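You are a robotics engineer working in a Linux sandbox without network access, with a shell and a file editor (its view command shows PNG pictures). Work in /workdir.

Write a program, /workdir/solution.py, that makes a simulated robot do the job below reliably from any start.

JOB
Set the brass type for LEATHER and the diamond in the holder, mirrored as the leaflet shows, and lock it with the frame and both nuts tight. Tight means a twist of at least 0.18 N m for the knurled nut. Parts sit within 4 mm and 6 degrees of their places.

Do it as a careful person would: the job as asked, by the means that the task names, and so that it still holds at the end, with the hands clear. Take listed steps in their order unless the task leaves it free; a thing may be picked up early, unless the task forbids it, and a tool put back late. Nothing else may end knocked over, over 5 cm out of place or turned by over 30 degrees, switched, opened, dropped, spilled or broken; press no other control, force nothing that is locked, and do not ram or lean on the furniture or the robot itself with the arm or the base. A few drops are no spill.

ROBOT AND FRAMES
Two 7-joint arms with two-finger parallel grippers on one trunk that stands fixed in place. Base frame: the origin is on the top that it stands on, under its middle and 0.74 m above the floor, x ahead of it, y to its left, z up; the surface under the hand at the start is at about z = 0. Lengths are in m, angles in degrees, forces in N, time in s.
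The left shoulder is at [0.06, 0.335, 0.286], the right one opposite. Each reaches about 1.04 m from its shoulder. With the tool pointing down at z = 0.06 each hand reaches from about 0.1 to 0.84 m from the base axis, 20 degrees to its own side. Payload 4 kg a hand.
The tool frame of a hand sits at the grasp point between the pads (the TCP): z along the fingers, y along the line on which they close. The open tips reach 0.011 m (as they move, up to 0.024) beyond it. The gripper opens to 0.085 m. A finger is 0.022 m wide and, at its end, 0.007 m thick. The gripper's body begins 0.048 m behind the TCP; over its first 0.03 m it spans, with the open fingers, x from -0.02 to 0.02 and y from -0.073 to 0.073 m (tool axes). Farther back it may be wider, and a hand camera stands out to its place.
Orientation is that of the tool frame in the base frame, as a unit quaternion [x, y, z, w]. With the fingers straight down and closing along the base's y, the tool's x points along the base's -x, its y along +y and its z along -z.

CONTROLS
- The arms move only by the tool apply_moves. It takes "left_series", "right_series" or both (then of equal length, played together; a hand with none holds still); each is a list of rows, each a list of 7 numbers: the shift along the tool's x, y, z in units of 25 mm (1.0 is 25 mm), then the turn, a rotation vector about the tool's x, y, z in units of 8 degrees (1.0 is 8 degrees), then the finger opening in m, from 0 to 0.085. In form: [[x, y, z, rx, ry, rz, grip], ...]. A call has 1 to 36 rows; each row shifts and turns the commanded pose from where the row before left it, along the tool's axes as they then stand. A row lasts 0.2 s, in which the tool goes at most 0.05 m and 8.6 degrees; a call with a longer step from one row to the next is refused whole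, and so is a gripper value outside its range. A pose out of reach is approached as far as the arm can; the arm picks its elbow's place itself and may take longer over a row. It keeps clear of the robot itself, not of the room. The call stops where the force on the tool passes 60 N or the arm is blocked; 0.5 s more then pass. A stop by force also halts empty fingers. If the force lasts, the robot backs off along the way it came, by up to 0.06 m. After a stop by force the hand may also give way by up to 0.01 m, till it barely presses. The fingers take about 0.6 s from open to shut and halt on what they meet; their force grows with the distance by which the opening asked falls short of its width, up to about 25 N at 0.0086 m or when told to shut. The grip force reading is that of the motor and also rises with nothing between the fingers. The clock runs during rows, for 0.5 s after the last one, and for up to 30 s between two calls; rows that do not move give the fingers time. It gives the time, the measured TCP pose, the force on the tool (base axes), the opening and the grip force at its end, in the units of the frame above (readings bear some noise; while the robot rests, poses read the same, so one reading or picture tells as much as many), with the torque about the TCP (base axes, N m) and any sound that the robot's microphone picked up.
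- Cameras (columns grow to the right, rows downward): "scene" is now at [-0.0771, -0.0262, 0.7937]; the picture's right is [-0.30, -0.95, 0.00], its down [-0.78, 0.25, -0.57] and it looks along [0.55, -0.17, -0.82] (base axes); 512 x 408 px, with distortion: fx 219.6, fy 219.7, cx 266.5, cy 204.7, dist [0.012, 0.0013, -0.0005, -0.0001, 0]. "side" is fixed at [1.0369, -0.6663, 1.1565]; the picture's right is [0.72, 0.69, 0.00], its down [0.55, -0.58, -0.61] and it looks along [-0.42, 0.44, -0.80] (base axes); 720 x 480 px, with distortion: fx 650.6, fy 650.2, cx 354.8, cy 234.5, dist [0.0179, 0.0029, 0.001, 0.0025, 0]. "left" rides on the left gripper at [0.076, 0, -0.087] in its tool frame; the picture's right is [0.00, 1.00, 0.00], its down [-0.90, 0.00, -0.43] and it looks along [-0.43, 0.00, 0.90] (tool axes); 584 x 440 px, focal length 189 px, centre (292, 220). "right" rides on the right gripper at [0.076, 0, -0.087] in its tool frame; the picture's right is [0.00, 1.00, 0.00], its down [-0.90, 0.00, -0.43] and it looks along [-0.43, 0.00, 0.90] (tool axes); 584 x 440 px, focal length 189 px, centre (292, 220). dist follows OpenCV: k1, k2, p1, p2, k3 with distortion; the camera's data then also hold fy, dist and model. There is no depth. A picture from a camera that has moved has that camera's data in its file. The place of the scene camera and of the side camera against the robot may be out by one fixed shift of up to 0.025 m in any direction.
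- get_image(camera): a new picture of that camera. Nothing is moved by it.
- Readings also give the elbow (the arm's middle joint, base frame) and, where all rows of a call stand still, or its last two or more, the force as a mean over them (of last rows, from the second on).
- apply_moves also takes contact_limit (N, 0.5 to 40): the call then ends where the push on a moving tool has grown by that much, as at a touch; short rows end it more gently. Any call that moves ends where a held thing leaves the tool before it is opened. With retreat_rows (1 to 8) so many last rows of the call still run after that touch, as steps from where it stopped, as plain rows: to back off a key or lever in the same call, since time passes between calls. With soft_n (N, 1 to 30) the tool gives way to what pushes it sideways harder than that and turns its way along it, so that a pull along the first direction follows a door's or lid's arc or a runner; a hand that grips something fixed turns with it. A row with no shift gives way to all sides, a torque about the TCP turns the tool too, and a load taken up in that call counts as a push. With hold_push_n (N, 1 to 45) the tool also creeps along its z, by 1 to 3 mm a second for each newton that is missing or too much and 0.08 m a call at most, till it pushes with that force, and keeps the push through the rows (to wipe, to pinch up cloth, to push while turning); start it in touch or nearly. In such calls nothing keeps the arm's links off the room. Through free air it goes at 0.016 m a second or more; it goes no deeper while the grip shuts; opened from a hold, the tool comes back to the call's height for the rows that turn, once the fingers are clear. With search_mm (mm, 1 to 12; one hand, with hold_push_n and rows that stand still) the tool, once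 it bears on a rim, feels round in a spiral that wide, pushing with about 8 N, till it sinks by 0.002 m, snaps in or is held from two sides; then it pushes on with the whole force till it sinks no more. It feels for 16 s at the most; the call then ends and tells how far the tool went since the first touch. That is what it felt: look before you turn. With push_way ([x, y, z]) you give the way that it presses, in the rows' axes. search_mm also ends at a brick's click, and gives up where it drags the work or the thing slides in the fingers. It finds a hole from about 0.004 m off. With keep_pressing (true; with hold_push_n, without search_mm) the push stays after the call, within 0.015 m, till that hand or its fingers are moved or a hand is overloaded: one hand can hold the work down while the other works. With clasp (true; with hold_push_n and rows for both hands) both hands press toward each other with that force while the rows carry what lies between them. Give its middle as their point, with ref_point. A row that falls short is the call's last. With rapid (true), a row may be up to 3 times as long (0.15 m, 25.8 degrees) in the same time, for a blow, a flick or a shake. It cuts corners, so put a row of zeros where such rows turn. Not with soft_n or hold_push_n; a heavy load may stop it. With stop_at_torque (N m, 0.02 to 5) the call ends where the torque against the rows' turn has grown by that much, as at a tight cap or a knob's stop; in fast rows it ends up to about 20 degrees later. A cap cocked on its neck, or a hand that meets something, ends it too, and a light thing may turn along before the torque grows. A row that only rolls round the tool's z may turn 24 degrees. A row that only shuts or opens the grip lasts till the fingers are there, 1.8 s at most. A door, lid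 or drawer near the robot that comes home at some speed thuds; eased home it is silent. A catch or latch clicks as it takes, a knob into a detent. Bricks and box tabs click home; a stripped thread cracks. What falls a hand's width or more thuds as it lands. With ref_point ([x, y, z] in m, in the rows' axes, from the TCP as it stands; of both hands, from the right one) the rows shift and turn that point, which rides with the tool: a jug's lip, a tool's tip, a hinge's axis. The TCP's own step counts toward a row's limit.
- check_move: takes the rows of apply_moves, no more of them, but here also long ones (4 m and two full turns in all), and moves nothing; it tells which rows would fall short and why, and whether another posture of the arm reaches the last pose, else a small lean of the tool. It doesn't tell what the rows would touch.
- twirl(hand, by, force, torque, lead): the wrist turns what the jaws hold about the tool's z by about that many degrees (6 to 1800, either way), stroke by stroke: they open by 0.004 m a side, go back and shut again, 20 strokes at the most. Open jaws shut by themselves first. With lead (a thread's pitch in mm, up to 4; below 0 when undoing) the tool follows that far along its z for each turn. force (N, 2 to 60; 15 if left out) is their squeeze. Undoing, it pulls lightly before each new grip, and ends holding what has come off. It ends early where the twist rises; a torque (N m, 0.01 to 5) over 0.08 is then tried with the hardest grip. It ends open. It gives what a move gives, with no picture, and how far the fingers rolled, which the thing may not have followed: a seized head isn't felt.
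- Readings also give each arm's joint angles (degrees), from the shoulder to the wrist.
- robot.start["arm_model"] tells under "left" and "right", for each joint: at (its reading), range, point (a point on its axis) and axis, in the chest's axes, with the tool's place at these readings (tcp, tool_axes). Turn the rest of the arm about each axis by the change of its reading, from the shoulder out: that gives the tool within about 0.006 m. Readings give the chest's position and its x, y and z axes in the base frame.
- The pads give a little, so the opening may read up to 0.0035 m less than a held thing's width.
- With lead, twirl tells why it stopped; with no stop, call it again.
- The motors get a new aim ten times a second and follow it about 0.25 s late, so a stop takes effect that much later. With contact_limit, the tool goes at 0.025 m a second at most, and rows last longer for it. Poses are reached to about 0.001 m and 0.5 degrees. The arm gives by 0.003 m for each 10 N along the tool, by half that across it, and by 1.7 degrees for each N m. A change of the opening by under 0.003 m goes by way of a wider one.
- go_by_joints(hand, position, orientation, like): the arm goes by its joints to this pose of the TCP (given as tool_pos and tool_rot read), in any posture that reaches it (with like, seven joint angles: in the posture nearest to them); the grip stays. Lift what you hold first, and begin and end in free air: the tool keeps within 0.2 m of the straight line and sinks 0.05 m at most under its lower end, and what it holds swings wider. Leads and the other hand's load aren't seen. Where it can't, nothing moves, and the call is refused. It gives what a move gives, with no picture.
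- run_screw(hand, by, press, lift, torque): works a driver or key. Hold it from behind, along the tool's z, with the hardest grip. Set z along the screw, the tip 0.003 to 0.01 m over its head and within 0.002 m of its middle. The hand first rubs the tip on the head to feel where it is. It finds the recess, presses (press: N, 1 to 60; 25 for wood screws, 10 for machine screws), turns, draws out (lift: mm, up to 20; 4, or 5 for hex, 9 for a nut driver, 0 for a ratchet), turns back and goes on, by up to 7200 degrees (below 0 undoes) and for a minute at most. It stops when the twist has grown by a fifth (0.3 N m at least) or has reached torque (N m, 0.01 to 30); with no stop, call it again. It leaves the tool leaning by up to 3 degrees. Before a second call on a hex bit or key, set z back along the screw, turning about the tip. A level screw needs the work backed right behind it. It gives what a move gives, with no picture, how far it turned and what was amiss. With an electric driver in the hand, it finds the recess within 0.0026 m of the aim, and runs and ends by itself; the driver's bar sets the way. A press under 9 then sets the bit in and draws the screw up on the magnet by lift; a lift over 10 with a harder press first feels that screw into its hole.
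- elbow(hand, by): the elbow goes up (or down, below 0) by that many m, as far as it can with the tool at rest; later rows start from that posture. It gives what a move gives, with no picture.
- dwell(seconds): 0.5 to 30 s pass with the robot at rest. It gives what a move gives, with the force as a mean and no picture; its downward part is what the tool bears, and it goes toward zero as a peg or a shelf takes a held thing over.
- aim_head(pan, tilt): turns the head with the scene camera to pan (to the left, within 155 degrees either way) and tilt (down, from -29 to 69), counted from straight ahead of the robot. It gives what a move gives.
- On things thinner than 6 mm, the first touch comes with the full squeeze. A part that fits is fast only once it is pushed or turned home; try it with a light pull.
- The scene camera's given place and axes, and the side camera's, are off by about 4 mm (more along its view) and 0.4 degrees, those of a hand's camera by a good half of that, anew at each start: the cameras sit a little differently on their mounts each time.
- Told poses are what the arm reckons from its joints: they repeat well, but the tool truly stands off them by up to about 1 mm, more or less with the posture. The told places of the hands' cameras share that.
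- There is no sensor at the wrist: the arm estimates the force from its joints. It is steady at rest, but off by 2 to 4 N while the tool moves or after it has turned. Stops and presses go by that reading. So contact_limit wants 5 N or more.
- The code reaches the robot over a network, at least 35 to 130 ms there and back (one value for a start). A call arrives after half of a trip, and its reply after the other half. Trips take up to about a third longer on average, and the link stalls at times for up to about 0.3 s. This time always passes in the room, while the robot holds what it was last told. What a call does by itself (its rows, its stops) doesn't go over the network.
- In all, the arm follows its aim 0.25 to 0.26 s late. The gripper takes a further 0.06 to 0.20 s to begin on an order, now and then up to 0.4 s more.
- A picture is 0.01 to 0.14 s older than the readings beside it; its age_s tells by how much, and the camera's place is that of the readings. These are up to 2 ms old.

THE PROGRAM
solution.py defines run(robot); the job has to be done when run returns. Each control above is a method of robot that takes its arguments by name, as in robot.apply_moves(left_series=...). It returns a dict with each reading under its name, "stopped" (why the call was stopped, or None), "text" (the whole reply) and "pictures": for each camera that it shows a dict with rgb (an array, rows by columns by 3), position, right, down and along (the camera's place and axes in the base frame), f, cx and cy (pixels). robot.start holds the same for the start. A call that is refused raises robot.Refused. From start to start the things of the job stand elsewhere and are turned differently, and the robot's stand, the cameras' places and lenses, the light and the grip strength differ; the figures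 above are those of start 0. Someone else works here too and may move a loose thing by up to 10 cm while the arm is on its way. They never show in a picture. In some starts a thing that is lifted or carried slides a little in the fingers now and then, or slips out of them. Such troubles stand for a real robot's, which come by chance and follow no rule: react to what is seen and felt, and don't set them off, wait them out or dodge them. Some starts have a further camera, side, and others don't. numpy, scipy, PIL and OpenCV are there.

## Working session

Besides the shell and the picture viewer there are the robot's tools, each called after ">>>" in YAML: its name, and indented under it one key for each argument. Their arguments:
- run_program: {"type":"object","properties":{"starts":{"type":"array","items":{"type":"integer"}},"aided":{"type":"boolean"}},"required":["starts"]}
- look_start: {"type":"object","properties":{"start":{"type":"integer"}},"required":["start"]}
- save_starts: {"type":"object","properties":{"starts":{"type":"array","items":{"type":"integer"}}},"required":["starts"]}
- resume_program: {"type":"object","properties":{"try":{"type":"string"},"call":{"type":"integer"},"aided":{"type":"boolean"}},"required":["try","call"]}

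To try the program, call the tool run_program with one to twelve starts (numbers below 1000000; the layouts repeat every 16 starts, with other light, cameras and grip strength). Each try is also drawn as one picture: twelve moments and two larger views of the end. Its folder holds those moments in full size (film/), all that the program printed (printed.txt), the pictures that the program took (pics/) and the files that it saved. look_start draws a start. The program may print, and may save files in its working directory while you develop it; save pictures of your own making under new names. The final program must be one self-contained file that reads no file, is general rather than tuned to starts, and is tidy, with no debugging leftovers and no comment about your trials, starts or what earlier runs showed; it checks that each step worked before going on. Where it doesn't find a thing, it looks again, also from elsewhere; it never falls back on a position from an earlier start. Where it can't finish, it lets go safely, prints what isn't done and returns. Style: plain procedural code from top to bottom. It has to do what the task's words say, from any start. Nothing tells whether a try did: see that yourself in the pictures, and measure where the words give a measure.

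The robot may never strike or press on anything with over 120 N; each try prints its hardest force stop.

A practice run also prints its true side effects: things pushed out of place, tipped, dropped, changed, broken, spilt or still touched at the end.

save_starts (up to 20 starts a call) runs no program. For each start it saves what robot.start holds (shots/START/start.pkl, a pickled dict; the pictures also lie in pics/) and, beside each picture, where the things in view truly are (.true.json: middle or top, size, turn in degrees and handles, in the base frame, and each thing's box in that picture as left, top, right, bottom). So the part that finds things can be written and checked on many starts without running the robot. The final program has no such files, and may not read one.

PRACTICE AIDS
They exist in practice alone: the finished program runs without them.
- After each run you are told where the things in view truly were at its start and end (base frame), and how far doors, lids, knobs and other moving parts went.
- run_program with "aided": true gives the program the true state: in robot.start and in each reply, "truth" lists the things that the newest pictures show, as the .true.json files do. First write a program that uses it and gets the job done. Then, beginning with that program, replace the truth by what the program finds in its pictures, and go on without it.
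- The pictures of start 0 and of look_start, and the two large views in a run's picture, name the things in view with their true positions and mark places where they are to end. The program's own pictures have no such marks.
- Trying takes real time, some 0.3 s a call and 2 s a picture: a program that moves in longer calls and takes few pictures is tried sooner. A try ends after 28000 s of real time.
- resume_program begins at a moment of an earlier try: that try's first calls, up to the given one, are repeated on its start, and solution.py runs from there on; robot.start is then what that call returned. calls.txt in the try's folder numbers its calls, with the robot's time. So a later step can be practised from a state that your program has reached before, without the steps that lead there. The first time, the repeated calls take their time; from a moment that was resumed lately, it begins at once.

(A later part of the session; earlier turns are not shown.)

```bash
cd /workdir; cat src/40_arms* src/45_moves* src/50_edges*
```

```text
# ---------------------------------------------------------------- the arms and what is in their way

SHOULDERS = {"left": np.array([0.06, 0.335, 0.2856]), "right": np.array([0.06, -0.335, 0.2856])}
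JOINT_SIGNS = {"left": np.array([-1, 1, 1, 1, 1, 1, 1]), "right": np.array([1, 1, -1, 1, -1, 1, -1])}
JOINT_LOW = np.array([-160, -110, -140, 14, -140, -110, -165])
JOINT_HIGH = np.array([160, 110, 140, 139, 140, 110, 165])
JOINT_LEVERS = np.array([0.9, 0.9, 0.6, 0.6, 0.3, 0.35, 0.12])
UPPER_ARM, FOREARM, WRIST_TO_TCP = 0.4208, 0.3143, 0.3095
SWIVELS = np.arange(-70, 71, 10)
ARM_GAP, TRAVEL_GAP = 0.02, 0.015


def arm_pose(hand, joints):
    """The elbow, the wrist and the tool's pose for joint angles, or for an array of them."""
    angles = np.moveaxis(joints * JOINT_SIGNS[hand], -1, 0)
    axes = turn(Z, angles[0]) @ turn(Y, angles[1])
    elbow = SHOULDERS[hand] + UPPER_ARM * axes[..., 2]
    axes = axes @ turn(Z, angles[2]) @ turn(Y, angles[3])
    wrist = elbow + FOREARM * axes[..., 2]
    axes = axes @ turn(Z, angles[4]) @ turn(Y, angles[5]) @ turn(Z, angles[6] + 180)
    return elbow, wrist, (wrist + WRIST_TO_TCP * axes[..., 2], axes)


def bearing(direction, sign):
    """The turns about z and then y that point the z axis along each direction."""
    return (np.degrees(np.arctan2(sign * direction[:, 1], sign * direction[:, 0])),
            sign * np.degrees(np.arccos(np.clip(direction[:, 2], -1, 1))))


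def postures(hand, pose):
    """The joint angles for a tool pose, a row for each branch and swivel of the elbow, and which are usable."""
    span = pose[0] - WRIST_TO_TCP * pose[1][:, 2] - SHOULDERS[hand]
    length, along = np.linalg.norm(span), unit(span)
    up = unit(Z - along * along[2])
    foot = (UPPER_ARM ** 2 - FOREARM ** 2 + length ** 2) / (2 * length)
    upper = foot * along + np.sqrt(max(UPPER_ARM ** 2 - foot ** 2, 0)) * (turn(along, SWIVELS) @ up)
    branches = []
    for shoulder_sign, wrist_sign in itertools.product((1, -1), repeat=2):
        first, second = bearing(unit(upper), shoulder_sign)
        axes = turn(Z, first) @ turn(Y, second)
        third, fourth = bearing(np.einsum("nji,nj->ni", axes, unit(span - upper)), 1)
        rest = np.swapaxes(axes @ turn(Z, third) @ turn(Y, fourth), 1, 2) @ pose[1]
        fifth, sixth = bearing(rest[:, :, 2], wrist_sign)
        seventh = np.degrees(np.arctan2(-wrist_sign * rest[:, 2, 1], wrist_sign * rest[:, 2, 0]))
        branches.append(np.stack([first, second, third, fourth, fifth, sixth, seventh], 1))
    joints = np.vstack(branches) * JOINT_SIGNS[hand]
    return joints, ((joints > JOINT_LOW) & (joints < JOINT_HIGH)).all(1)


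def block(pose, low, high):
    """An obstacle: a box between two corners in the frame of a pose."""
    return place(pose, (np.array(low) + high) / 2), pose[1], (np.array(high) - low) / 2, 0.0


def rod(start, end, radius):
    """An obstacle: all that lies within a radius of a line."""
    start, end = np.array(start, float), np.array(end, float)
    axes = Rotation.align_vectors([end - start], [Z])[0].as_matrix()
    return (start + end) / 2, axes, Z * np.linalg.norm(end - start) / 2, radius


BASE = flat_pose(0, 0, 0, 0)
HEADROOM = block(BASE, (-3, -3, -1), (3, 3, 0.035))


def gaps(points, radii, obstacles):
    """For each group of balls (the last axis but one), the least distance to the obstacles."""
    centres, axes, halves, roundings = (np.array(column, np.float32) for column in zip(*obstacles))
    inside = points.astype(np.float32) @ np.hstack(axes) - np.einsum("ni,nij->nj", centres, axes).ravel()
    x, y, z = np.moveaxis((np.abs(inside) - halves.ravel()).reshape(*points.shape[:-1], -1, 3), -1, 0)
    outside = np.sqrt(np.maximum(x, 0) ** 2 + np.maximum(y, 0) ** 2 + np.maximum(z, 0) ** 2)
    distance = outside + np.minimum(np.maximum(np.maximum(x, y), z), 0) - roundings
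    return (distance.min(-1) - radii).min(-1)


def robot_obstacles(hand, other_joints):
    """The mast, the feet of both arms and the whole of the other arm."""
    other = OTHER[hand]
    elbow, wrist, tool = arm_pose(other, other_joints)
    return [rod((0, 0, -0.05), (0, 0, 0.02), 0.048), rod((0, 0, 0.09), (-0.2, 0, 0.8), 0.025),
            block(BASE, (-0.037, -0.037, 0), (0.037, 0.037, 0.085)), block(BASE, (-0.125, -0.027, 0.08), (0.075, 0.027, 0.11)),
            rod((-0.2, 0, 0.8), (-0.08, 0, 0.8), 0.09),
            rod(SHOULDERS[hand] * [1, 1, 0], SHOULDERS[hand], 0.052),
            rod(SHOULDERS[other] * [1, 1, 0], SHOULDERS[other], 0.065),
            rod(SHOULDERS[other], elbow, 0.07), rod(elbow, wrist, 0.065),
            rod(wrist, place(tool, (0, 0, -0.1)), 0.06), block(tool, (-0.065, -0.08, -0.18), (0.105, 0.08, 0.025))]


def obstacles_for(job, hand, ignore=None, other_joints=None):
    """All that is in the way of an arm, the table first; the other arm counts as parked unless it is given."""
    parts = [block(part.pose, OUTLINES[part.kind].min(0), OUTLINES[part.kind].max(0))
             for part in job.parts if part is not ignore and not part.held]
    return job.room + job.boards + parts + robot_obstacles(hand, job.parking[OTHER[hand]] if other_joints is None else other_joints)


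def arm_gaps(hand, joints, obstacles):
    elbow, wrist, tool = arm_pose(hand, joints)
    links = [(SHOULDERS[hand], elbow, (0.45, 0.6, 0.75, 0.9, 1)), (elbow, wrist, (0.2, 0.4, 0.6, 0.8, 1)),
             (wrist, tool[0], (0.18, 0.36, 0.5))]
    points = np.stack([start + (end - start) * share for start, end, shares in links for share in shares], -2)
    return gaps(points, np.array([0.058] * 4 + [0.066] + [0.055] * 5 + [0.045] * 3), obstacles)


def hand_gaps(tool, balls, obstacles):
    return gaps(balls[:, :3] @ np.swapaxes(tool[1], -1, -2) + tool[0][..., None, :], balls[:, 3], obstacles)


def best_posture(hand, now, poses, obstacles):
    """The (cost, joint angles) at the first pose from which the arm passes through the others, or None."""
    first, usable = postures(hand, poses[0])
    cost = np.tile(np.abs(SWIVELS), 4) / 40 + np.abs(first - now).max(1) / 100
    previous = first
    for pose in poses:
        joints, fits = postures(hand, pose)
        usable &= fits & (np.abs(joints - previous).max(1) < 45)
        if not usable.any():
            return None
        gap = arm_gaps(hand, joints[usable], obstacles)
        cost[usable] += 2 * ramp(gap, 0.07, ARM_GAP) / len(poses)
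        cost += 3 * ramp(np.minimum(joints - JOINT_LOW, JOINT_HIGH - joints).min(1), 20, 0) / len(poses)
        cost += 2 * ramp(np.abs(joints[:, 5]), 25, 0) / len(poses)
        usable[usable] = gap > ARM_GAP
        previous = joints
    best = np.where(usable, cost, np.inf).argmin()
    return (cost[best], first[best]) if usable[best] else None


def exposure(job, hand, joints):
    """How high up, and how far out toward the table's edge, a held part would be in some postures."""
    where = local(job.holder, arm_pose(hand, joints)[2][0])
    return np.maximum(where[..., 2] - 0.12, 0) + np.maximum((np.abs(where[..., :2]) - [0.5, 0.22]).max(-1), 0)


def find_route(job, hand, goal):
    """Postures, the goal last, between which the joints can turn evenly with nothing in the way, or None.

    A part is carried as low, and as far from the table's edge, as may be.
    """
    start, obstacles = joints_of(job, hand), obstacles_for(job, hand, None, joints_of(job, OTHER[hand]))
    balls = np.vstack([hand_balls(job.reading[hand + "_width"]), job.load[hand]])

    def room(joints):
        tool = arm_pose(hand, joints)[2]
        return np.stack([arm_gaps(hand, joints, obstacles), hand_gaps(tool, balls, obstacles),
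                         hand_gaps(tool, balls, [HEADROOM])], -1)

    def free(first, second):
        way = np.linspace(first, second, int(np.radians(np.abs(second - first)) @ JOINT_LEVERS / 0.025) + 3)
        return (room(way[1::5]) > least).all() and (room(way) > least).all()

    def cost(first, second):
        turns = np.abs(second - first).max(-1)
        risk = exposure(job, hand, np.linspace(first, second, 6)).max(0) if len(job.load[hand]) else 0
        return turns + 20 * (turns > 0) + 600 * risk

    least = np.minimum(TRAVEL_GAP, room(np.array([start, goal])).min(0) - 0.003)
    if free(start, goal):
        return [goal]
    draw = np.random.default_rng(0)
    vias = list(start + draw.uniform(0, 1, (150, 1)) * (goal - start)
                + draw.normal(0, 1, (150, 7)) * draw.uniform(3, 45, (150, 1)))
    for end, rise in itertools.product((start, (start + goal) / 2, goal), (0.03, 0.06, 0.1, 0.15, 0.3)):
        joints, usable = postures(hand, shifted(arm_pose(hand, end)[2], rise * Z))
        vias += sorted(joints[usable], key=lambda via: np.abs(via - end).sum())[:1]
    vias = np.clip(vias, JOINT_LOW, JOINT_HIGH)
    vias = vias[room(vias).min(1) > TRAVEL_GAP]
    leaving, arriving = vias[[free(start, via) for via in vias]], vias[[free(via, goal) for via in vias]]
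    costs = cost(start, leaving)[:, None] + cost(leaving[:, None], arriving) + cost(arriving, goal)
    for row, column in zip(*np.unravel_index(np.argsort(costs.ravel())[:300], costs.shape)):
        if free(leaving[row], arriving[column]):
            return [leaving[row], arriving[column], goal]
    return None


# ---------------------------------------------------------------- moving

NO_LOAD = np.zeros((0, 4))


def joints_of(job, hand):
    return np.array(job.reading[hand + "_joint angles"], float)


def tool_pose(job, hand):
    return (np.array(job.reading[hand + "_tool_pos"], float),
            Rotation.from_quat(job.reading[hand + "_tool_rot"]).as_matrix())


def take_reading(job, hand, reply, aim):
    """Keep a reply and the pose that later rows start from; True if the call ran to its end."""
    job.reading = reply
    job.aim[hand] = tool_pose(job, hand) if reply["stopped"] or aim is None else aim
    return not reply["stopped"]


def glide(job, hand, pose, step=0.02, **options):
    """Move the tool along a straight line; True if nothing stopped it."""
    start = job.aim[hand]
    spin = Rotation.from_matrix(start[1].T @ pose[1]).as_rotvec(degrees=True)
    count = min(int(max(np.linalg.norm(pose[0] - start[0]) / step, np.linalg.norm(spin) / 6)) + 1, 36)
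    axes = start[1] @ Rotation.from_rotvec(np.outer(np.arange(count) / count, spin), degrees=True).as_matrix()
    rows = [[*shift, *(spin / count / 8), job.grip[hand]] for shift in (pose[0] - start[0]) @ axes / count / 0.025]
    return take_reading(job, hand, job.robot.apply_moves(**{hand + "_series": np.array(rows).tolist()}, **options), pose)


def set_grip(job, hand, opening):
    """Open or shut the fingers and give the opening that they come to."""
    job.grip[hand] = float(np.clip(opening, 0, WIDE_OPEN))
    glide(job, hand, job.aim[hand])
    return job.reading[hand + "_width"]


def swing(job, hand, joints, halvings=4):
    """Turn the joints evenly to a posture, in halves where the tool would stray or the robot refuses; True if there."""
    start, pose = joints_of(job, hand), arm_pose(hand, joints)[2]
    way = arm_pose(hand, np.linspace(start, joints, 15))[2][0]
    line = np.linspace(way[0], way[-1], 15)
    if not halvings or np.linalg.norm(way - line, axis=1).max() < 0.12 and way[:, 2].min() > line[:, 2].min() - 0.025:
        try:
            reply = job.robot.go_by_joints(hand=hand, position=pose[0].tolist(), like=joints.tolist(),
                                           orientation=Rotation.from_matrix(pose[1]).as_quat().tolist())
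            return take_reading(job, hand, reply, pose)
        except job.robot.Refused:
            if not halvings:
                return glide(job, hand, pose, 0.01)
    return swing(job, hand, (start + joints) / 2, halvings - 1) and swing(job, hand, joints, halvings - 1)


def travel(job, hand, goal):
    """Take the arm through free air to a posture; True if it got there."""
    route = find_route(job, hand, goal)
    return bool(route) and all(np.abs(via - joints_of(job, hand)).max() < 0.5 or swing(job, hand, via) for via in route)


def parking_posture(hand, room):
    """The arm raised over its own foot, out of the other arm's way."""
    choices = np.array([[swing, 10, 0, 45, 0, 40, 0] for swing in range(-30, 31, 10)], float)
    return choices[(np.minimum(arm_gaps(hand, choices, room), 0.045) - 1e-4 * np.abs(choices[:, 0])).argmax()]


def park(job, hand):
    return np.abs(joints_of(job, hand) - job.parking[hand]).max() < 10 or travel(job, hand, job.parking[hand])


def go(job, hand, joints):
    """Park the other arm and take this one to a posture; True if both got there."""
    return park(job, OTHER[hand]) and travel(job, hand, joints)


def go_to_best(job, hand, choices):
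    """Take the hand to the start of the cheapest of some (cost, poses) in free air; gives the poses, or None."""
    obstacles, balls, found = obstacles_for(job, hand), hand_balls(WIDE_OPEN), []
    for cost, poses in choices:
        if all(hand_gaps(pose, balls, obstacles + [HEADROOM]) > TRAVEL_GAP for pose in poses):
            posture = best_posture(hand, joints_of(job, hand), poses, obstacles)
            found += [(cost + posture[0], posture[1], poses)] if posture else []
    return next((poses for _, joints, poses in sorted(found, key=lambda each: each[0])[:3] if go(job, hand, joints)), None)


# ---------------------------------------------------------------- fitting the holder and the frame by their edges

def edge_pixels(view, pose, edges):
    """Where a model's edge points fall, the direction across each edge, and which of them are plain to see."""
    points, facing, drop = place(pose, edges[:, :3]), edges[:, 3:6] @ pose[1].T, edges[:, 6:]
    pixels = project(view, points)
    along = unit(project(view, points + 1e-4 * np.cross(pose[1][:, 2], facing)) - pixels)
    across = along[:, ::-1] * [1, -1]
    wall = np.abs(((project(view, points - drop * pose[1][:, 2]) - pixels) * across).sum(1))
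    wall_shows = ((view["pose"][0] - points) * facing).sum(1) > 0
    clear = sample(view["free"].astype(np.float32), pixels[None] + np.multiply.outer([-4, 0, 4], across)).min(0) > 0.99
    return pixels, across, clear & (~wall_shows | (wall > 3))


def search_edges(view, pose, edges, reach):
    """The level pose, within reach mm of a guess, at which the model's edges meet the most contrast."""
    grey = cv2.GaussianBlur(np.log(view["rgb"].mean(2) + 30), (0, 0), 1.0)
    slope = np.dstack(np.gradient(grey)[::-1]) * view["free"][..., None]
    ticks = np.arange(-reach, reach + 0.1, 0.7) / 1000
    shifts = corners(ticks, ticks, [0]) @ pose[1].T
    best = (-1, pose)
    for yaw in np.arange(-reach, reach + 0.1, 1.2) / 3:
        turned = changed(pose, [5], yaw)
        across = edge_pixels(view, turned, edges)[1]
        contrast = sample(slope, project(view, place(turned, edges[:, :3]) + shifts[:, None]), (0, 0))
        score = np.sqrt(np.minimum(np.abs((contrast * across).sum(2)), 0.12)).sum(1)
        best = max(best, (score.max(), shifted(turned, shifts[score.argmax()])), key=lambda pair: pair[0])
    return best[1]


def measure_edges(view, pose, edges, reach):
    """The model's edge points that show within reach pixels: (points, where they show, direction across)."""
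    pixels, across, clear = edge_pixels(view, pose, edges)
    steps = np.arange(-reach - 0.75, reach + 0.76, 0.25)
    line = pixels[:, None] + steps[:, None] * across[:, None]
    smooth = cv2.GaussianBlur(view["rgb"], (0, 0), 0.6)
    profile = sum(sample(smooth, line + side * across[:, None, ::-1] * [1, -1]) for side in (-1.5, -0.5, 0.5, 1.5)) / 4
    contrast = np.linalg.norm(profile[:, 4:] - profile[:, :-4], axis=2)
    peak = contrast.argmax(1)
    weights = np.maximum(contrast - 0.6 * contrast.max(1, keepdims=True), 0)
    weights *= np.abs(np.arange(contrast.shape[1]) - peak[:, None]) <= 4
    offset = weights @ steps[2:-2] / (weights.sum(1) + 1e-9)
    found = clear & (contrast.max(1) > 8) & (peak > 0) & (peak < contrast.shape[1] - 1)
    return edges[found, :3], (pixels + offset[:, None] * across)[found], across[found], clear.sum()


def edge_errors(view, pose, measured):
    return ((project(view, place(pose, measured[0])) - measured[1]) * measured[2]).sum(1)


def fit_edges(views, pose, edges, freedoms, reaches=(3, 2, 1.5)):
    """The pose that lays a model's edges on those in the views, and the share of them that agree."""
    for reach in reaches:
        measured = [measure_edges(view, pose, edges, reach) for view in views]

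        def errors(values):
            moved = changed(pose, freedoms, values)
            return np.concatenate([edge_errors(view, moved, each) for view, each in zip(views, measured)] + [0.03 * values])

        fit = least_squares(errors, np.zeros(len(freedoms)), loss="cauchy", f_scale=reach / 5)
        pose = changed(pose, freedoms, fit.x)
    return pose, (np.abs(fit.fun[:-len(freedoms)]) < 0.6).sum() / max(sum(each[3] for each in measured), 30)


def fit_camera(views, holder):
    """The holder's pose and the error of the hand camera's mount, from several views of the holder."""
    guesses = [search_edges(view, holder, HOLDER_EDGES, 12) for view in views]
    guesses = [fit_edges([view], guess, HOLDER_EDGES, (0, 1, 2, 5))[0] for view, guess in zip(views, guesses)]
    for reach in (2, 2, 1.5):
        measured = [measure_edges(view, guess, HOLDER_EDGES, reach) for view, guess in zip(views, guesses)]

        def errors(values):
            moved = changed(holder, ON_THE_LEVEL, values[:3])
            cameras = [dict(view, pose=changed(view["told"], ANY_WAY, values[3:])) for view in views]
            return np.concatenate([edge_errors(camera, moved, each) for camera, each in zip(cameras, measured)]
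                                  + [values[3:] * np.repeat([0.1, 1.0], 3)])

        fit = least_squares(errors, np.zeros(9), loss="soft_l1", f_scale=0.3)
        for view in views:
            view["pose"] = changed(view["told"], ANY_WAY, fit.x[3:])
        guesses = [changed(holder, ON_THE_LEVEL, fit.x[:3])] * len(views)
    return guesses[0], fit.x[3:], (np.abs(fit.fun) < 0.7).sum() / max(sum(each[3] for each in measured), 100)


def slate_depth(view, pose):
    """How far each pixel lies inside the slate-coloured patch, its window filled, about a pose of the frame."""
    near = hull_mask(view, [place(pose, OUTLINES["frame"])], 25)
    patch = ((materials(view)["slate"] > 0.5) & view["free"] & near).astype(np.uint8)
    patch = cv2.morphologyEx(patch, cv2.MORPH_OPEN, np.ones((3, 3), np.uint8))
    patch = cv2.morphologyEx(np.pad(patch, 40), cv2.MORPH_CLOSE, np.ones((61, 61), np.uint8))[40:-40, 40:-40]
    depth = cv2.distanceTransform(patch, cv2.DIST_L2, 0) - cv2.distanceTransform(1 - patch, cv2.DIST_L2, 0)
    return cv2.GaussianBlur(depth - 0.5 * np.sign(depth), (0, 0), 1)


def fit_outline(views, pose, freedoms):
    """The pose that lays the frame's outline on that of its colour in the views, and the share of it that agrees.

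    The coloured patch may be a little narrower all round than the frame.
    """
    depths = [slate_depth(view, pose) for view in views]
    frees = [cv2.erode(view["free"].astype(np.float32), np.ones((7, 7)), borderValue=0) for view in views]
    for tolerance in (8, 2, 0.5):
        shown = [sample(free, project(view, place(pose, FRAME_RIMS))).min(0) > 0.99 for view, free in zip(views, frees)]

        def errors(values):
            rims = place(changed(pose, freedoms, values[1:]), FRAME_RIMS)
            inside = [map_coordinates(depth, project(view, rims).T[::-1], float, order=1, mode="nearest").min(1)[clear]
                      for view, depth, clear in zip(views, depths, shown)]
            return np.concatenate([np.concatenate(inside) + 1 - values[0], 3 * values[:1], 0.03 * values[1:]])

        fit = least_squares(errors, np.zeros(len(freedoms) + 1), loss="cauchy", f_scale=tolerance)
        pose = changed(pose, freedoms, fit.x[1:])
    return pose, (np.abs(fit.fun[:-len(fit.x)]) < 1.2).sum() / max(np.sum(shown), 30)
```

```bash
cd /workdir; cat src/55_brass* src/60_room* src/65_looking*
```

```text
# ---------------------------------------------------------------- fitting brass parts by their looks

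COMPASS = turn(Z, np.arange(0, 360, 22.5))[:, :2, 0]
SLIDING = np.eye(6)[[0, 1, 5]]
# A reading with less doubt than the first is sure, one with more than the second is worthless.
SURE, HOPELESS = 0.14, 0.28


def cut_out(view, point, radius=0.03):
    """The square of a view around a point, or None where the view shows too little of it."""
    centre = project(view, point)
    size = np.abs(project(view, point + radius * np.vstack([np.eye(3), -np.eye(3)])) - centre).max()
    low = np.maximum(centre - size, 0).astype(int)
    high = np.minimum(centre + size + 1, view["rgb"].shape[1::-1]).astype(int)
    if size > 120 or (high - low).min() < size * 1.3:
        return None
    window = np.s_[low[1]:high[1], low[0]:high[0]]
    patch = {name: view[name] for name in ("pose", "f", "bend")}
    patch.update({name: materials(view)[name][window] for name in ("brass", "wood", "table")})
    grey = cv2.GaussianBlur(view["rgb"][window][..., :2].mean(2), (0, 0), 0.5)
    return dict(patch, centre=view["centre"] - low, grey=grey * np.exp(-view["table"][2]),
                free=view["free"][window].astype(np.float32))


def render(patch, kind, pose):
    """How much of each pixel a part covers, how much its dark face, and how much its letter."""
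    rows, columns = patch["grey"].shape
    canvas = np.zeros((3 * rows, 3 * columns, 3), np.uint8)
    height = local(pose, patch["pose"][0])[2]
    shapes = [(points, paint) for points, paint, side in SHAPES[kind] if side == 0 or side * height > 0.012]
    pixels = project(patch, place(pose, np.vstack([points for points, _ in shapes])))
    pixels, done = np.round((3 * pixels + 1) * 16).astype(np.int32), 0
    for points, paint in shapes:
        cv2.fillConvexPoly(canvas, cv2.convexHull(pixels[done:done + len(points)]), paint, shift=4)
        done += len(points)
    drawn = cv2.resize(canvas, (columns, rows), interpolation=cv2.INTER_AREA).astype(np.float32) / 255
    return cv2.split(cv2.GaussianBlur(drawn, (5, 5), 0.85))


def misfit(patch, kind, pose, outline):
    """Pixel by pixel, how the patch differs from a part's outline (weighted) and face; and the part's area.

    Brass that is some way from the part is taken for a neighbour.
    """
    cover, face, letter = render(patch, kind, pose)
    near = np.minimum(8 * cv2.GaussianBlur(cover, (0, 0), 3), 1)
    errors = outline * (patch["brass"] - cover) * near * (1 - face) ** 2
    inner = face ** 3 * patch["free"]
    if inner.sum() > 5:
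        share = letter / np.maximum(face, 0.01)
        dark, light = ((patch["grey"] * inner * part).sum() / ((inner * part).sum() + 1e-3)
                       for part in ((1 - share) ** 4, share ** 4))
        dark = min(dark, 0.45)
        errors = errors + inner * (np.clip((patch["grey"] - dark) / max(light - dark, 0.25), -0.2, 1.2) - share)
    return (errors * patch["free"]).ravel(), ((cover if outline else face) * patch["free"]).sum()


def fit_looks(patches, kind, pose, axes, rounds=4, outline=1.0):
    """Improve a part's pose along and about some axes, rows of (shift, turn); gives it with the misfit left."""
    def moved(values):
        shift, spin = np.split(values @ axes, 2)
        return pose[0] + shift / 1000, Rotation.from_rotvec(3 * spin, degrees=True).as_matrix() @ pose[1]

    def errors(values):
        return np.concatenate([misfit(patch, kind, moved(values), outline)[0] for patch in patches])

    values, now = np.zeros(len(axes)), errors(np.zeros(len(axes)))
    for _ in range(rounds):
        slope = np.array([errors(values + step) - errors(values - step) for step in 0.35 * np.eye(len(axes))]) / 0.7
        step = np.clip(-np.linalg.solve(slope @ slope.T + 0.02 * np.eye(len(axes)), slope @ now), -1.5, 1.5)
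        trials = [(errors(values + size * step), size) for size in (0.6, 1.2, 2.4)]
        better, size = min(trials, key=lambda trial: trial[0] @ trial[0])
        if better @ better >= now @ now:
            break
        values, now = values + size * step, better
    return moved(values)


def badness(patches, kind, pose, outline=1.0):
    """The squared misfit of a part as a share of its area: near 0 where it explains the patches."""
    pairs = [misfit(patch, kind, pose, outline) for patch in patches]
    return np.mean([(errors @ errors + 3) / (area + 3) for errors, area in pairs])


def face_template(letter, yaw):
    """A type's letter and the mask of its face, as they lie on a level grid."""
    above = {"pose": (Z + 0.0115 * Z, turn(X, 180)), "f": 1 / FACE_STEP, "bend": 0, "centre": np.array([18, 18]),
             "grey": np.zeros((37, 37))}
    _, face, stroke = (layer[::-1] for layer in render(above, letter, flat_pose(0, 0, 0, yaw)))
    return stroke / np.maximum(face, 0.01), (face > 0.6).astype(np.float32)


FACE_STEP = 0.0008
FACES = {(letter, yaw): face_template(letter, yaw) for letter in TYPE_WIDTHS for yaw in range(0, 360, 10)}


def face_guesses(patches, point, floors):
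    """Upright types (kind, pose, floor) whose faces are most like what shows near a point."""
    guesses = []
    for floor in floors:
        cells = level_grid(point, 0.027, FACE_STEP) + (floor + 0.0235) * Z
        table = sum(sample(patch["table"], project(patch, cells)) for patch in patches) / len(patches)
        top = sum(sample(np.log(patch["grey"] + 0.25), project(patch, cells)) for patch in patches)
        for (letter, yaw), (stroke, face) in FACES.items():
            score = cv2.matchTemplate(top - top.mean(), stroke, cv2.TM_CCOEFF_NORMED, mask=face)
            score = np.nan_to_num(score, posinf=0) - 2 * cv2.matchTemplate(table, face / face.sum(), cv2.TM_CCORR)
            row, column = np.unravel_index(score.argmax(), score.shape)
            pose = flat_pose(*cells[row + 18, column + 18, :2], floor + 0.012, yaw)
            guesses.append((-score.max(), letter, pose, floor))
    guesses.sort(key=lambda guess: guess[0])
    return [guess[1:] for letter in TYPE_WIDTHS for guess in [each for each in guesses if each[1] == letter][:4]]


def blob_of(patch, point, halved):
    """The pixels of the brass thing nearest to a point, or of its nearer half; None if there is none."""
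    brass = (patch["brass"] * patch["free"] > 0.45).astype(np.uint8)
    count, labels, stats, _ = cv2.connectedComponentsWithStats(cv2.dilate(brass, np.ones((3, 3), np.uint8)))
    blobs = [np.argwhere((labels == label) & (brass > 0))[:, ::-1] for label in range(1, count)
             if stats[label, cv2.CC_STAT_AREA] > brass.size / 40]
    if halved:
        lengthwise = [(blob - blob.mean(0)) @ np.linalg.eigh(np.cov(blob.T))[1][:, 1] for blob in blobs]
        blobs = [blob[side * along > 0] for blob, along in zip(blobs, lengthwise) for side in (1, -1)]
    return min(blobs, key=lambda blob: np.linalg.norm(blob.mean(0) - project(patch, point)), default=None)


def centred(views, point, halved):
    """The middle of the brass thing near a point, and the patches and blobs that show it.

    A view in which the brass glares, and so shows much less of its colour than in the others, is left out.
    """
    for _ in range(3):
        found = [(patch, blob) for view in views
                 if (patch := cut_out(view, point)) and (blob := blob_of(patch, point, halved)) is not None]
        middles = [on_plane(patch, (blob.min(0) + blob.max(0)) / 2, point[2]) for patch, blob in found]
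        point = np.mean(middles or [point], 0)
    found.sort(key=lambda pair: -len(pair[1]))
    return point, [pair for rank, pair in enumerate(found) if rank < 2 or len(pair[1]) > 0.4 * len(found[0][1])]


def resting_guesses(patch, blob, floors, kinds, rests):
    """Resting poses (kind, pose, floor) whose outlines are most like that of a blob."""
    extent = (blob @ COMPASS.T).max(0) + 0.4
    guesses = []
    for kind, floor, rest in itertools.product(kinds, floors, rests):
        axes = turn(Z, [0] if kind == "nut" and abs(rest[2, 2]) > 0.9 else np.arange(0, 360, 12)) @ rest
        outlines = OUTLINES[kind] @ np.swapaxes(axes, 1, 2)
        middle = on_plane(patch, blob.mean(0), floor - outlines[0, :, 2].min())
        slope = COMPASS @ (project(patch, middle + 0.001 * np.array([X, Y])) - project(patch, middle)).T * 1000
        errors = extent - (project(patch, middle + outlines) @ COMPASS.T).max(1)
        shifts = errors @ np.linalg.pinv(slope).T
        left = np.std(errors - shifts @ slope.T, axis=1) + 0.5 * np.abs(errors.mean(1))
        guesses += [(left[i], kind, (middle + np.append(shifts[i], 0), axes[i]), floor) for i in np.argsort(left)[:8]]
    return [guess[1:] for guess in sorted(guesses, key=lambda guess: guess[0])[:70]]


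def refined(patches, guesses, count, outline):
    """So many of the best guesses that are unlike each other, fitted to the patches: (doubt, kind, pose, floor)."""
    readings = []
    for kind, pose, floor in sorted(guesses, key=lambda guess: badness(patches, *guess[:2], outline)):
        alike = [other for other in readings if (kind, floor) == (other[1], other[3])]
        if len(readings) < count and all(angle_between(pose[1], other[2][1]) > 20 for other in alike):
            pose = fit_looks(patches, kind, pose, SLIDING, 3, outline)
            ring = pose[0] * [1, 1, 0] + disc(0.024, floor)
            wood = np.mean([sample(patch["wood"], project(patch, ring[None]), 0.5) for patch in patches])
            unlikely = 0.1 * ramp(abs(wood - (floor == BOARD_TOP)), 0.4, 0.8) + 0.02 * (abs(pose[1][2, 2]) < 0.9)
            readings.append((badness(patches, kind, pose) + unlikely, kind, pose, floor))
    return readings


def recognise(views, point, floors):
    """The likeliest readings (doubt, kind, pose, floor) of the brass thing near a point, the best first.

    It is tried as an upright type, then as a nut or a lying type, and then as one of two things that touch.
    """
    readings = []
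    for halved in (False, True):
        middle, found = centred(views, point, halved)
        patches = [patch for patch, _ in found]
        if len(found) > 1 and all(reading[0] > SURE for reading in readings):
            readings += refined(patches, face_guesses(patches, middle, floors), 4, 0.0)
        if len(found) > 1 and all(reading[0] > SURE for reading in readings):
            for kinds, rests, count in ((["nut"], NUT_RESTS[:2], 2), (["nut"], NUT_RESTS[2:], 3), ("DLTAN", TYPE_RESTS, 6)):
                guesses = [guess for pair in found[:2] for guess in resting_guesses(*pair, floors, kinds, rests)]
                readings += refined(patches, guesses, count, 1.0)
    return sorted(readings, key=lambda reading: reading[0])


# ---------------------------------------------------------------- the room

def room_obstacles(holder, leaflet):
    """The table with its far corners, the wall behind the leaflet, the leaflet on its stand and the holder."""
    shoulder = max(local(holder, point)[1] for point in SHOULDERS.values())
    wall = max(local(holder, place(leaflet, (0, 0.19, 0)))[1], shoulder + 0.085)
    return [block(holder, (-3, -3, -1), (3, 3, 0)), block(holder, (-3, wall, 0), (3, 3, 3)),
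            block(holder, (-1, wall - 0.17, 0), (-0.5, wall, 0.13)), block(holder, (0.5, wall - 0.17, 0), (1, wall, 0.13)),
            block((leaflet[0], leaflet[1] @ turn(X, -27)), (-0.215, -0.004, -0.01), (0.215, 0.03, 0.302)),
            block(leaflet, (-0.215, 0.13, 0), (0.215, 0.2, 0.265)),
            block(holder, (-0.158, -0.013, 0), (0.158, 0.013, 0.008)),
            block(holder, (-0.135, -0.04, 0), (0.135, 0.04, 0.01)),
            block(holder, (-0.125, -0.024, 0), (0.125, 0.024, 0.031))] + [
        rod(place(holder, (x, 0, 0.03)), place(holder, (x, 0, 0.047)), 0.003) for x in STUDS]


def find_holder_and_leaflet(views):
    """The poses of the holder, its y toward the leaflet, and of the leaflet's lower edge; None if they do not show."""
    score, x, y, yaw = match_pattern(views, HOLDER_PATTERN, (0.45, 0), 0.5, 0.006, range(0, 180, 6))
    if score < 0.6:
        return None
    _, x, y, yaw = match_pattern(views, HOLDER_PATTERN, (x, y), 0.02, 0.002, yaw + np.arange(-6, 7))
    yaws = [yaw + side + skew for side in (0, 180) for skew in range(-20, 21, 4)]
    score, *leaflet = match_pattern(views, LEAFLET_PATTERN, (x, y), 0.45, 0.006, yaws)
    if score < 0.6:
        return None
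    leaflet = flat_pose(*leaflet[:2], 0, leaflet[2])
    return flat_pose(x, y, 0, yaw + 180 * (local(flat_pose(x, y, 0, yaw), leaflet[0])[1] < 0)), leaflet


# ---------------------------------------------------------------- looking for things

# The heights at which a loose frame may lie, and those at which the holder and what is in it may bear a part.
FRAME_HEIGHTS = (0.0235, 0.0115, 0.0025, 0.0345, 0.0515)
HOLDER_FLOORS = (0.0, 0.010, 0.024, 0.031, 0.037, 0.043, 0.048)
WORK_AREA, HOLDER_AREA = np.array([0.7, 0.4]), np.array([0.145, 0.05])
# Ways to look at a place: the tool's lean and the slant of the line of sight.
LOOKING_LEANS = ((0, 0), (20, 10), (35, 22), (45, 30), (55, 38))


def look(job, hand, opening=None):
    """A view from a hand's camera, with the fingers left out."""
    view = make_view(job.robot.get_image(camera=hand)["pictures"][hand], job.camera_error[hand])
    view["tool"] = compose(view["told"], inverse(CAMERA_MOUNT))
    fingers = [place(view["tool"], hull) for hull in hand_hulls(opening or job.reading[hand + "_width"])]
    view["free"] = ~hull_mask(view, fingers, 2 if job.camera_error[hand].any() else 7)
    view["table"] = table_colour(view, job.table.get(hand, table_colour(view)))
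    job.table.setdefault(hand, view["table"])
    return view


def camera_at(point, axes):
    """The pose of a tool with given axes whose camera is at a point."""
    return point - axes @ CAMERA_MOUNT[0], axes


def calibrate(job, hand):
    """Learn from the holder how a hand's camera sits on its mount, and where that arm finds the holder."""
    views = []
    for height in (0.272, 0.31):
        for yaw, along in ((90, 0.06), (90, -0.06), (0, 0.05), (-90, 0)):
            tools = [(abs(skew) / 20, job.holder[1] @ tool_down(yaw + skew)) for skew in (0, -20, 20, -40, 40)]
            middle = place(job.holder, (along, 0, height))
            if go_to_best(job, hand, [(cost, [camera_at(middle + 0.015 * axes[:, 0], axes)]) for cost, axes in tools]):
                views.append(look(job, hand))
        if len(views) >= 3:
            holder, error, share = fit_camera(views, job.holder)
            if share > 0.6:
                job.holder_for[hand], job.camera_error[hand] = holder, error
                return True
    return False


def look_down(job, point, height, spread=0.0, across=None):
    """Views of a point from above, by whichever hand gets there: one, or three from places so far around.

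    Across is the yaw of a long thing that had best run along the picture's width.
    """
    choices = []
    for yaw, (lean, slant) in itertools.product(range(0, 360, 30), LOOKING_LEANS):
        sight = turn(Z, yaw) @ turn(Y, -slant) @ Z
        middle = camera_at(point + (height + 0.02 * bool(lean)) * sight / sight[2], tool_down(yaw, lean))
        around = turn(Z, yaw + (180 if lean else 0) + np.array([-110, 0, 110])) @ (spread * X)
        lengthwise = 0 if across is None else np.cos(np.radians(yaw - across)) ** 2
        for size in (1.0, 0.6) if spread else (0.0,):
            poses = [shifted(middle, size * shift) for shift in around]
            choices.append((lean / 20 + 4 * lengthwise - 6 * size, poses if spread else poses[:1]))
    for hand in job.hands:
        poses = go_to_best(job, hand, choices)
        if poses:
            if job.grip[hand] < WIDE_OPEN:
                set_grip(job, hand, WIDE_OPEN)
            return [look(job, hand)] + [look(job, hand) for pose in poses[1:] if glide(job, hand, pose)]
    return []


def on_holder(job, point):
    return (np.abs(local(job.holder, point)[:2]) < HOLDER_AREA).all()


def over_table(job, view):
    """The pixels of a view that look at the table."""
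    pixels = np.dstack(np.meshgrid(*map(np.arange, view["free"].shape[::-1])))
    return (np.abs(local(job.holder, on_plane(view, pixels, 0))[..., :2]) < WORK_AREA).all(-1)


def note_spots(job, view):
    """Add to the job's spots the places where a view shows brass that no known thing explains."""
    known = [place(part.pose, OUTLINES[part.kind]) for part in job.parts if not part.held and part.kind != "frame"]
    known.append(place(job.leaflet, corners((-0.22, 0.22), (-0.01, 0.01), (0.01, 0.31)) @ turn(X, -27).T))
    brass = (materials(view)["brass"] > 0.5) & view["free"] & ~hull_mask(view, known, 4)
    joined = cv2.morphologyEx(brass.astype(np.uint8), cv2.MORPH_CLOSE, np.ones((9, 9), np.uint8))
    _, _, stats, centres = cv2.connectedComponentsWithStats(joined)
    for area, centre in zip(stats[1:, cv2.CC_STAT_AREA], centres[1:]):
        point = on_plane(view, centre, 0.016)
        if on_holder(job, on_plane(view, centre, 0.036)):
            point = on_plane(view, centre, 0.036)
        size = area * (local(view["pose"], point)[2] / view["f"]) ** 2
        steep = unit(view["pose"][0] - point)[2] > 0.6
        fresh = all(np.linalg.norm(point - other) > 0.03 for other in job.spots + job.dismissed)
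        on_table = (np.abs(local(job.holder, point)[:2]) < WORK_AREA).all()
        on_leaflet = abs(local(job.leaflet, point)[0]) < 0.22 and local(job.leaflet, point)[1] > 0
        if 5e-5 < size < 3e-3 and steep and fresh and on_table and not on_leaflet:
            job.spots.append(point)


def find_boards(job):
    """The wooden boards that show in the overview, as obstacles."""
    cells, boards = level_grid(job.holder[0], 0.7, 0.003), []
    wood = top_view(job.overview, "wood", BOARD_TOP, cells)[0] > 0.5
    wood &= (np.abs(local(job.holder, cells)[..., :2]) > [0.16, 0.06]).any(-1)
    wood = cv2.morphologyEx(wood.astype(np.uint8), cv2.MORPH_OPEN, np.ones((5, 5), np.uint8))
    count, labels = cv2.connectedComponents(cv2.dilate(wood, np.ones((25, 25), np.uint8)))
    for label in range(1, count):
        (x, y), size, yaw = cv2.minAreaRect(cells[(labels == label) & (wood > 0), :2].astype(np.float32))
        if 0.1 < min(size) and max(size) < 0.3:
            half = np.array(size) / 2 + 0.003
            boards.append(block(flat_pose(x, y, 0, yaw), (*-half, 0), (*half, BOARD_TOP - 0.001)))
    return boards


def survey(job):
    """Look over the whole table from above, each time from other places, and note what may be a part."""
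    draw = np.random.default_rng(job.surveys)
    scatter = 0.05 * min(job.surveys, 1)
    job.surveys, job.overview, job.dismissed = job.surveys + 1, [], []
    for x, y in ((-0.42, 0.12), (-0.42, -0.14), (-0.14, -0.14), (0.14, -0.14), (0.4, -0.14), (0.4, 0.12), (0.14, 0.1),
                 (-0.14, 0.1)):
        point = place(job.holder, (x, y, 0)) + draw.uniform(-scatter, scatter, 3) * [1, 1, 0]
        job.overview += look_down(job, point, 0.3)
    job.boards = find_boards(job) or job.boards
    for view in job.overview:
        note_spots(job, view)


def new_part(job, kind, pose, doubt):
    if kind in TYPE_WIDTHS and pose[1][2, 2] > 0.9:
        pose = aligned(kind, pose, job.holder[1])
    job.parts.append(SimpleNamespace(kind=kind, pose=pose, doubt=doubt, held=False, tight=False))


def forget(job, parts):
    job.parts = [part for part in job.parts if not any(part is other for other in parts)]


def hide_neighbours(job, view, point):
    """Leave the known brass parts out of a view, but for any that is right at a point."""
    known = [place(part.pose, OUTLINES[part.kind]) for part in job.parts
             if part.kind != "frame" and np.linalg.norm(part.pose[0] - point) > 0.005]
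    return dict(view, free=view["free"] & (~hull_mask(view, known, 1) | hull_mask(view, [point + disc(0.008, 0)], 0)))


def identify(job, point):
    """Look closely at a spot and add the brass part that is there, if any, to the job's parts."""
    views = look_down(job, point, 0.155, spread=0.08)
    floors = HOLDER_FLOORS if on_holder(job, point) else (0.0, BOARD_TOP)
    readings = recognise([hide_neighbours(job, view, point) for view in views], point, floors)
    doubt, kind, pose, _ = readings[0] if readings else (1, None, None, None)
    if doubt > HOPELESS or any(np.linalg.norm(part.pose[0] - pose[0]) < 0.008 for part in job.parts):
        job.dismissed.append(point)
        return
    new_part(job, kind, pose, doubt)
    for view in views:
        note_spots(job, view)


def identify_all(job):
    """Identify all noted spots, the nearest first."""
    while job.spots:
        here = tool_pose(job, job.hands[0])[0]
        job.spots.sort(key=lambda point: -np.linalg.norm(point - here))
        spot = job.spots.pop()
        if all(np.linalg.norm(part.pose[0] - spot) > 0.014 for part in job.parts if part.kind != "frame"):
            identify(job, spot)


def match_frame(views, centre, half, step, yaws):
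    """The level pose near a centre at which the views look most like the frame, and its score."""
    score, x, y, yaw, height = max(
        (*match_pattern(views, [(material, height, patches) for material, patches in FRAME_PATTERN],
                        centre, half, step, yaws), height) for height in (0.008, 0.026, 0.045))
    return flat_pose(x, y, height - 0.0025, yaw), score


def fit_frame(views, guess):
    """The frame's pose, level on something known or else aslant, and the share of its outline that agrees.

    Being dark, the frame seems a little smaller, and so a little lower, than it is.
    """
    guess = match_frame(views, guess[0], 0.04, 0.002, yaw_of(guess[1]) + np.arange(-8, 9))[0]
    pose, share = max((fit_outline(views, changed(guess, [0], along), ANY_WAY) for along in (0, -15, 15)),
                      key=lambda fit: fit[1])
    pitch, roll = np.abs(np.degrees(np.arcsin(pose[1][2, :2])))
    heights = [height for height in FRAME_HEIGHTS if -0.002 < height - pose[0][2] < 0.004]
    if heights and pitch < 1.5 and roll < 10:
        return flat_pose(*pose[0][:2], heights[0], yaw_of(pose[1])), share
    return shifted(fit_edges(views, pose, FRAME_EDGES, ANY_WAY, (2, 1.5, 1.5))[0], 0.001 * Z), share


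def find_frame(job, views):
    """Add the locking frame to the job's parts if it shows on the table in the views and bears a closer look."""
    views = [dict(view, free=view["free"] & over_table(job, view)) for view in views]
    guess, score = match_frame(views, job.holder[0], 0.55, 0.006, range(0, 180, 5))
    close = look_down(job, guess[0], 0.21, spread=0.06, across=yaw_of(guess[1])) if score > 0.66 else []
    pose, share = fit_frame(close, guess) if close else (guess, 0)
    if share > 0.75:
        new_part(job, "frame", pose, 1 - share)
        if pose[0][2] == FRAME_HEIGHTS[0]:
            job.room += [block(pose, (x - 0.008, -0.04, -0.02), (x + 0.008, 0.04, -0.0025)) for x in (-0.065, 0.065)]
```

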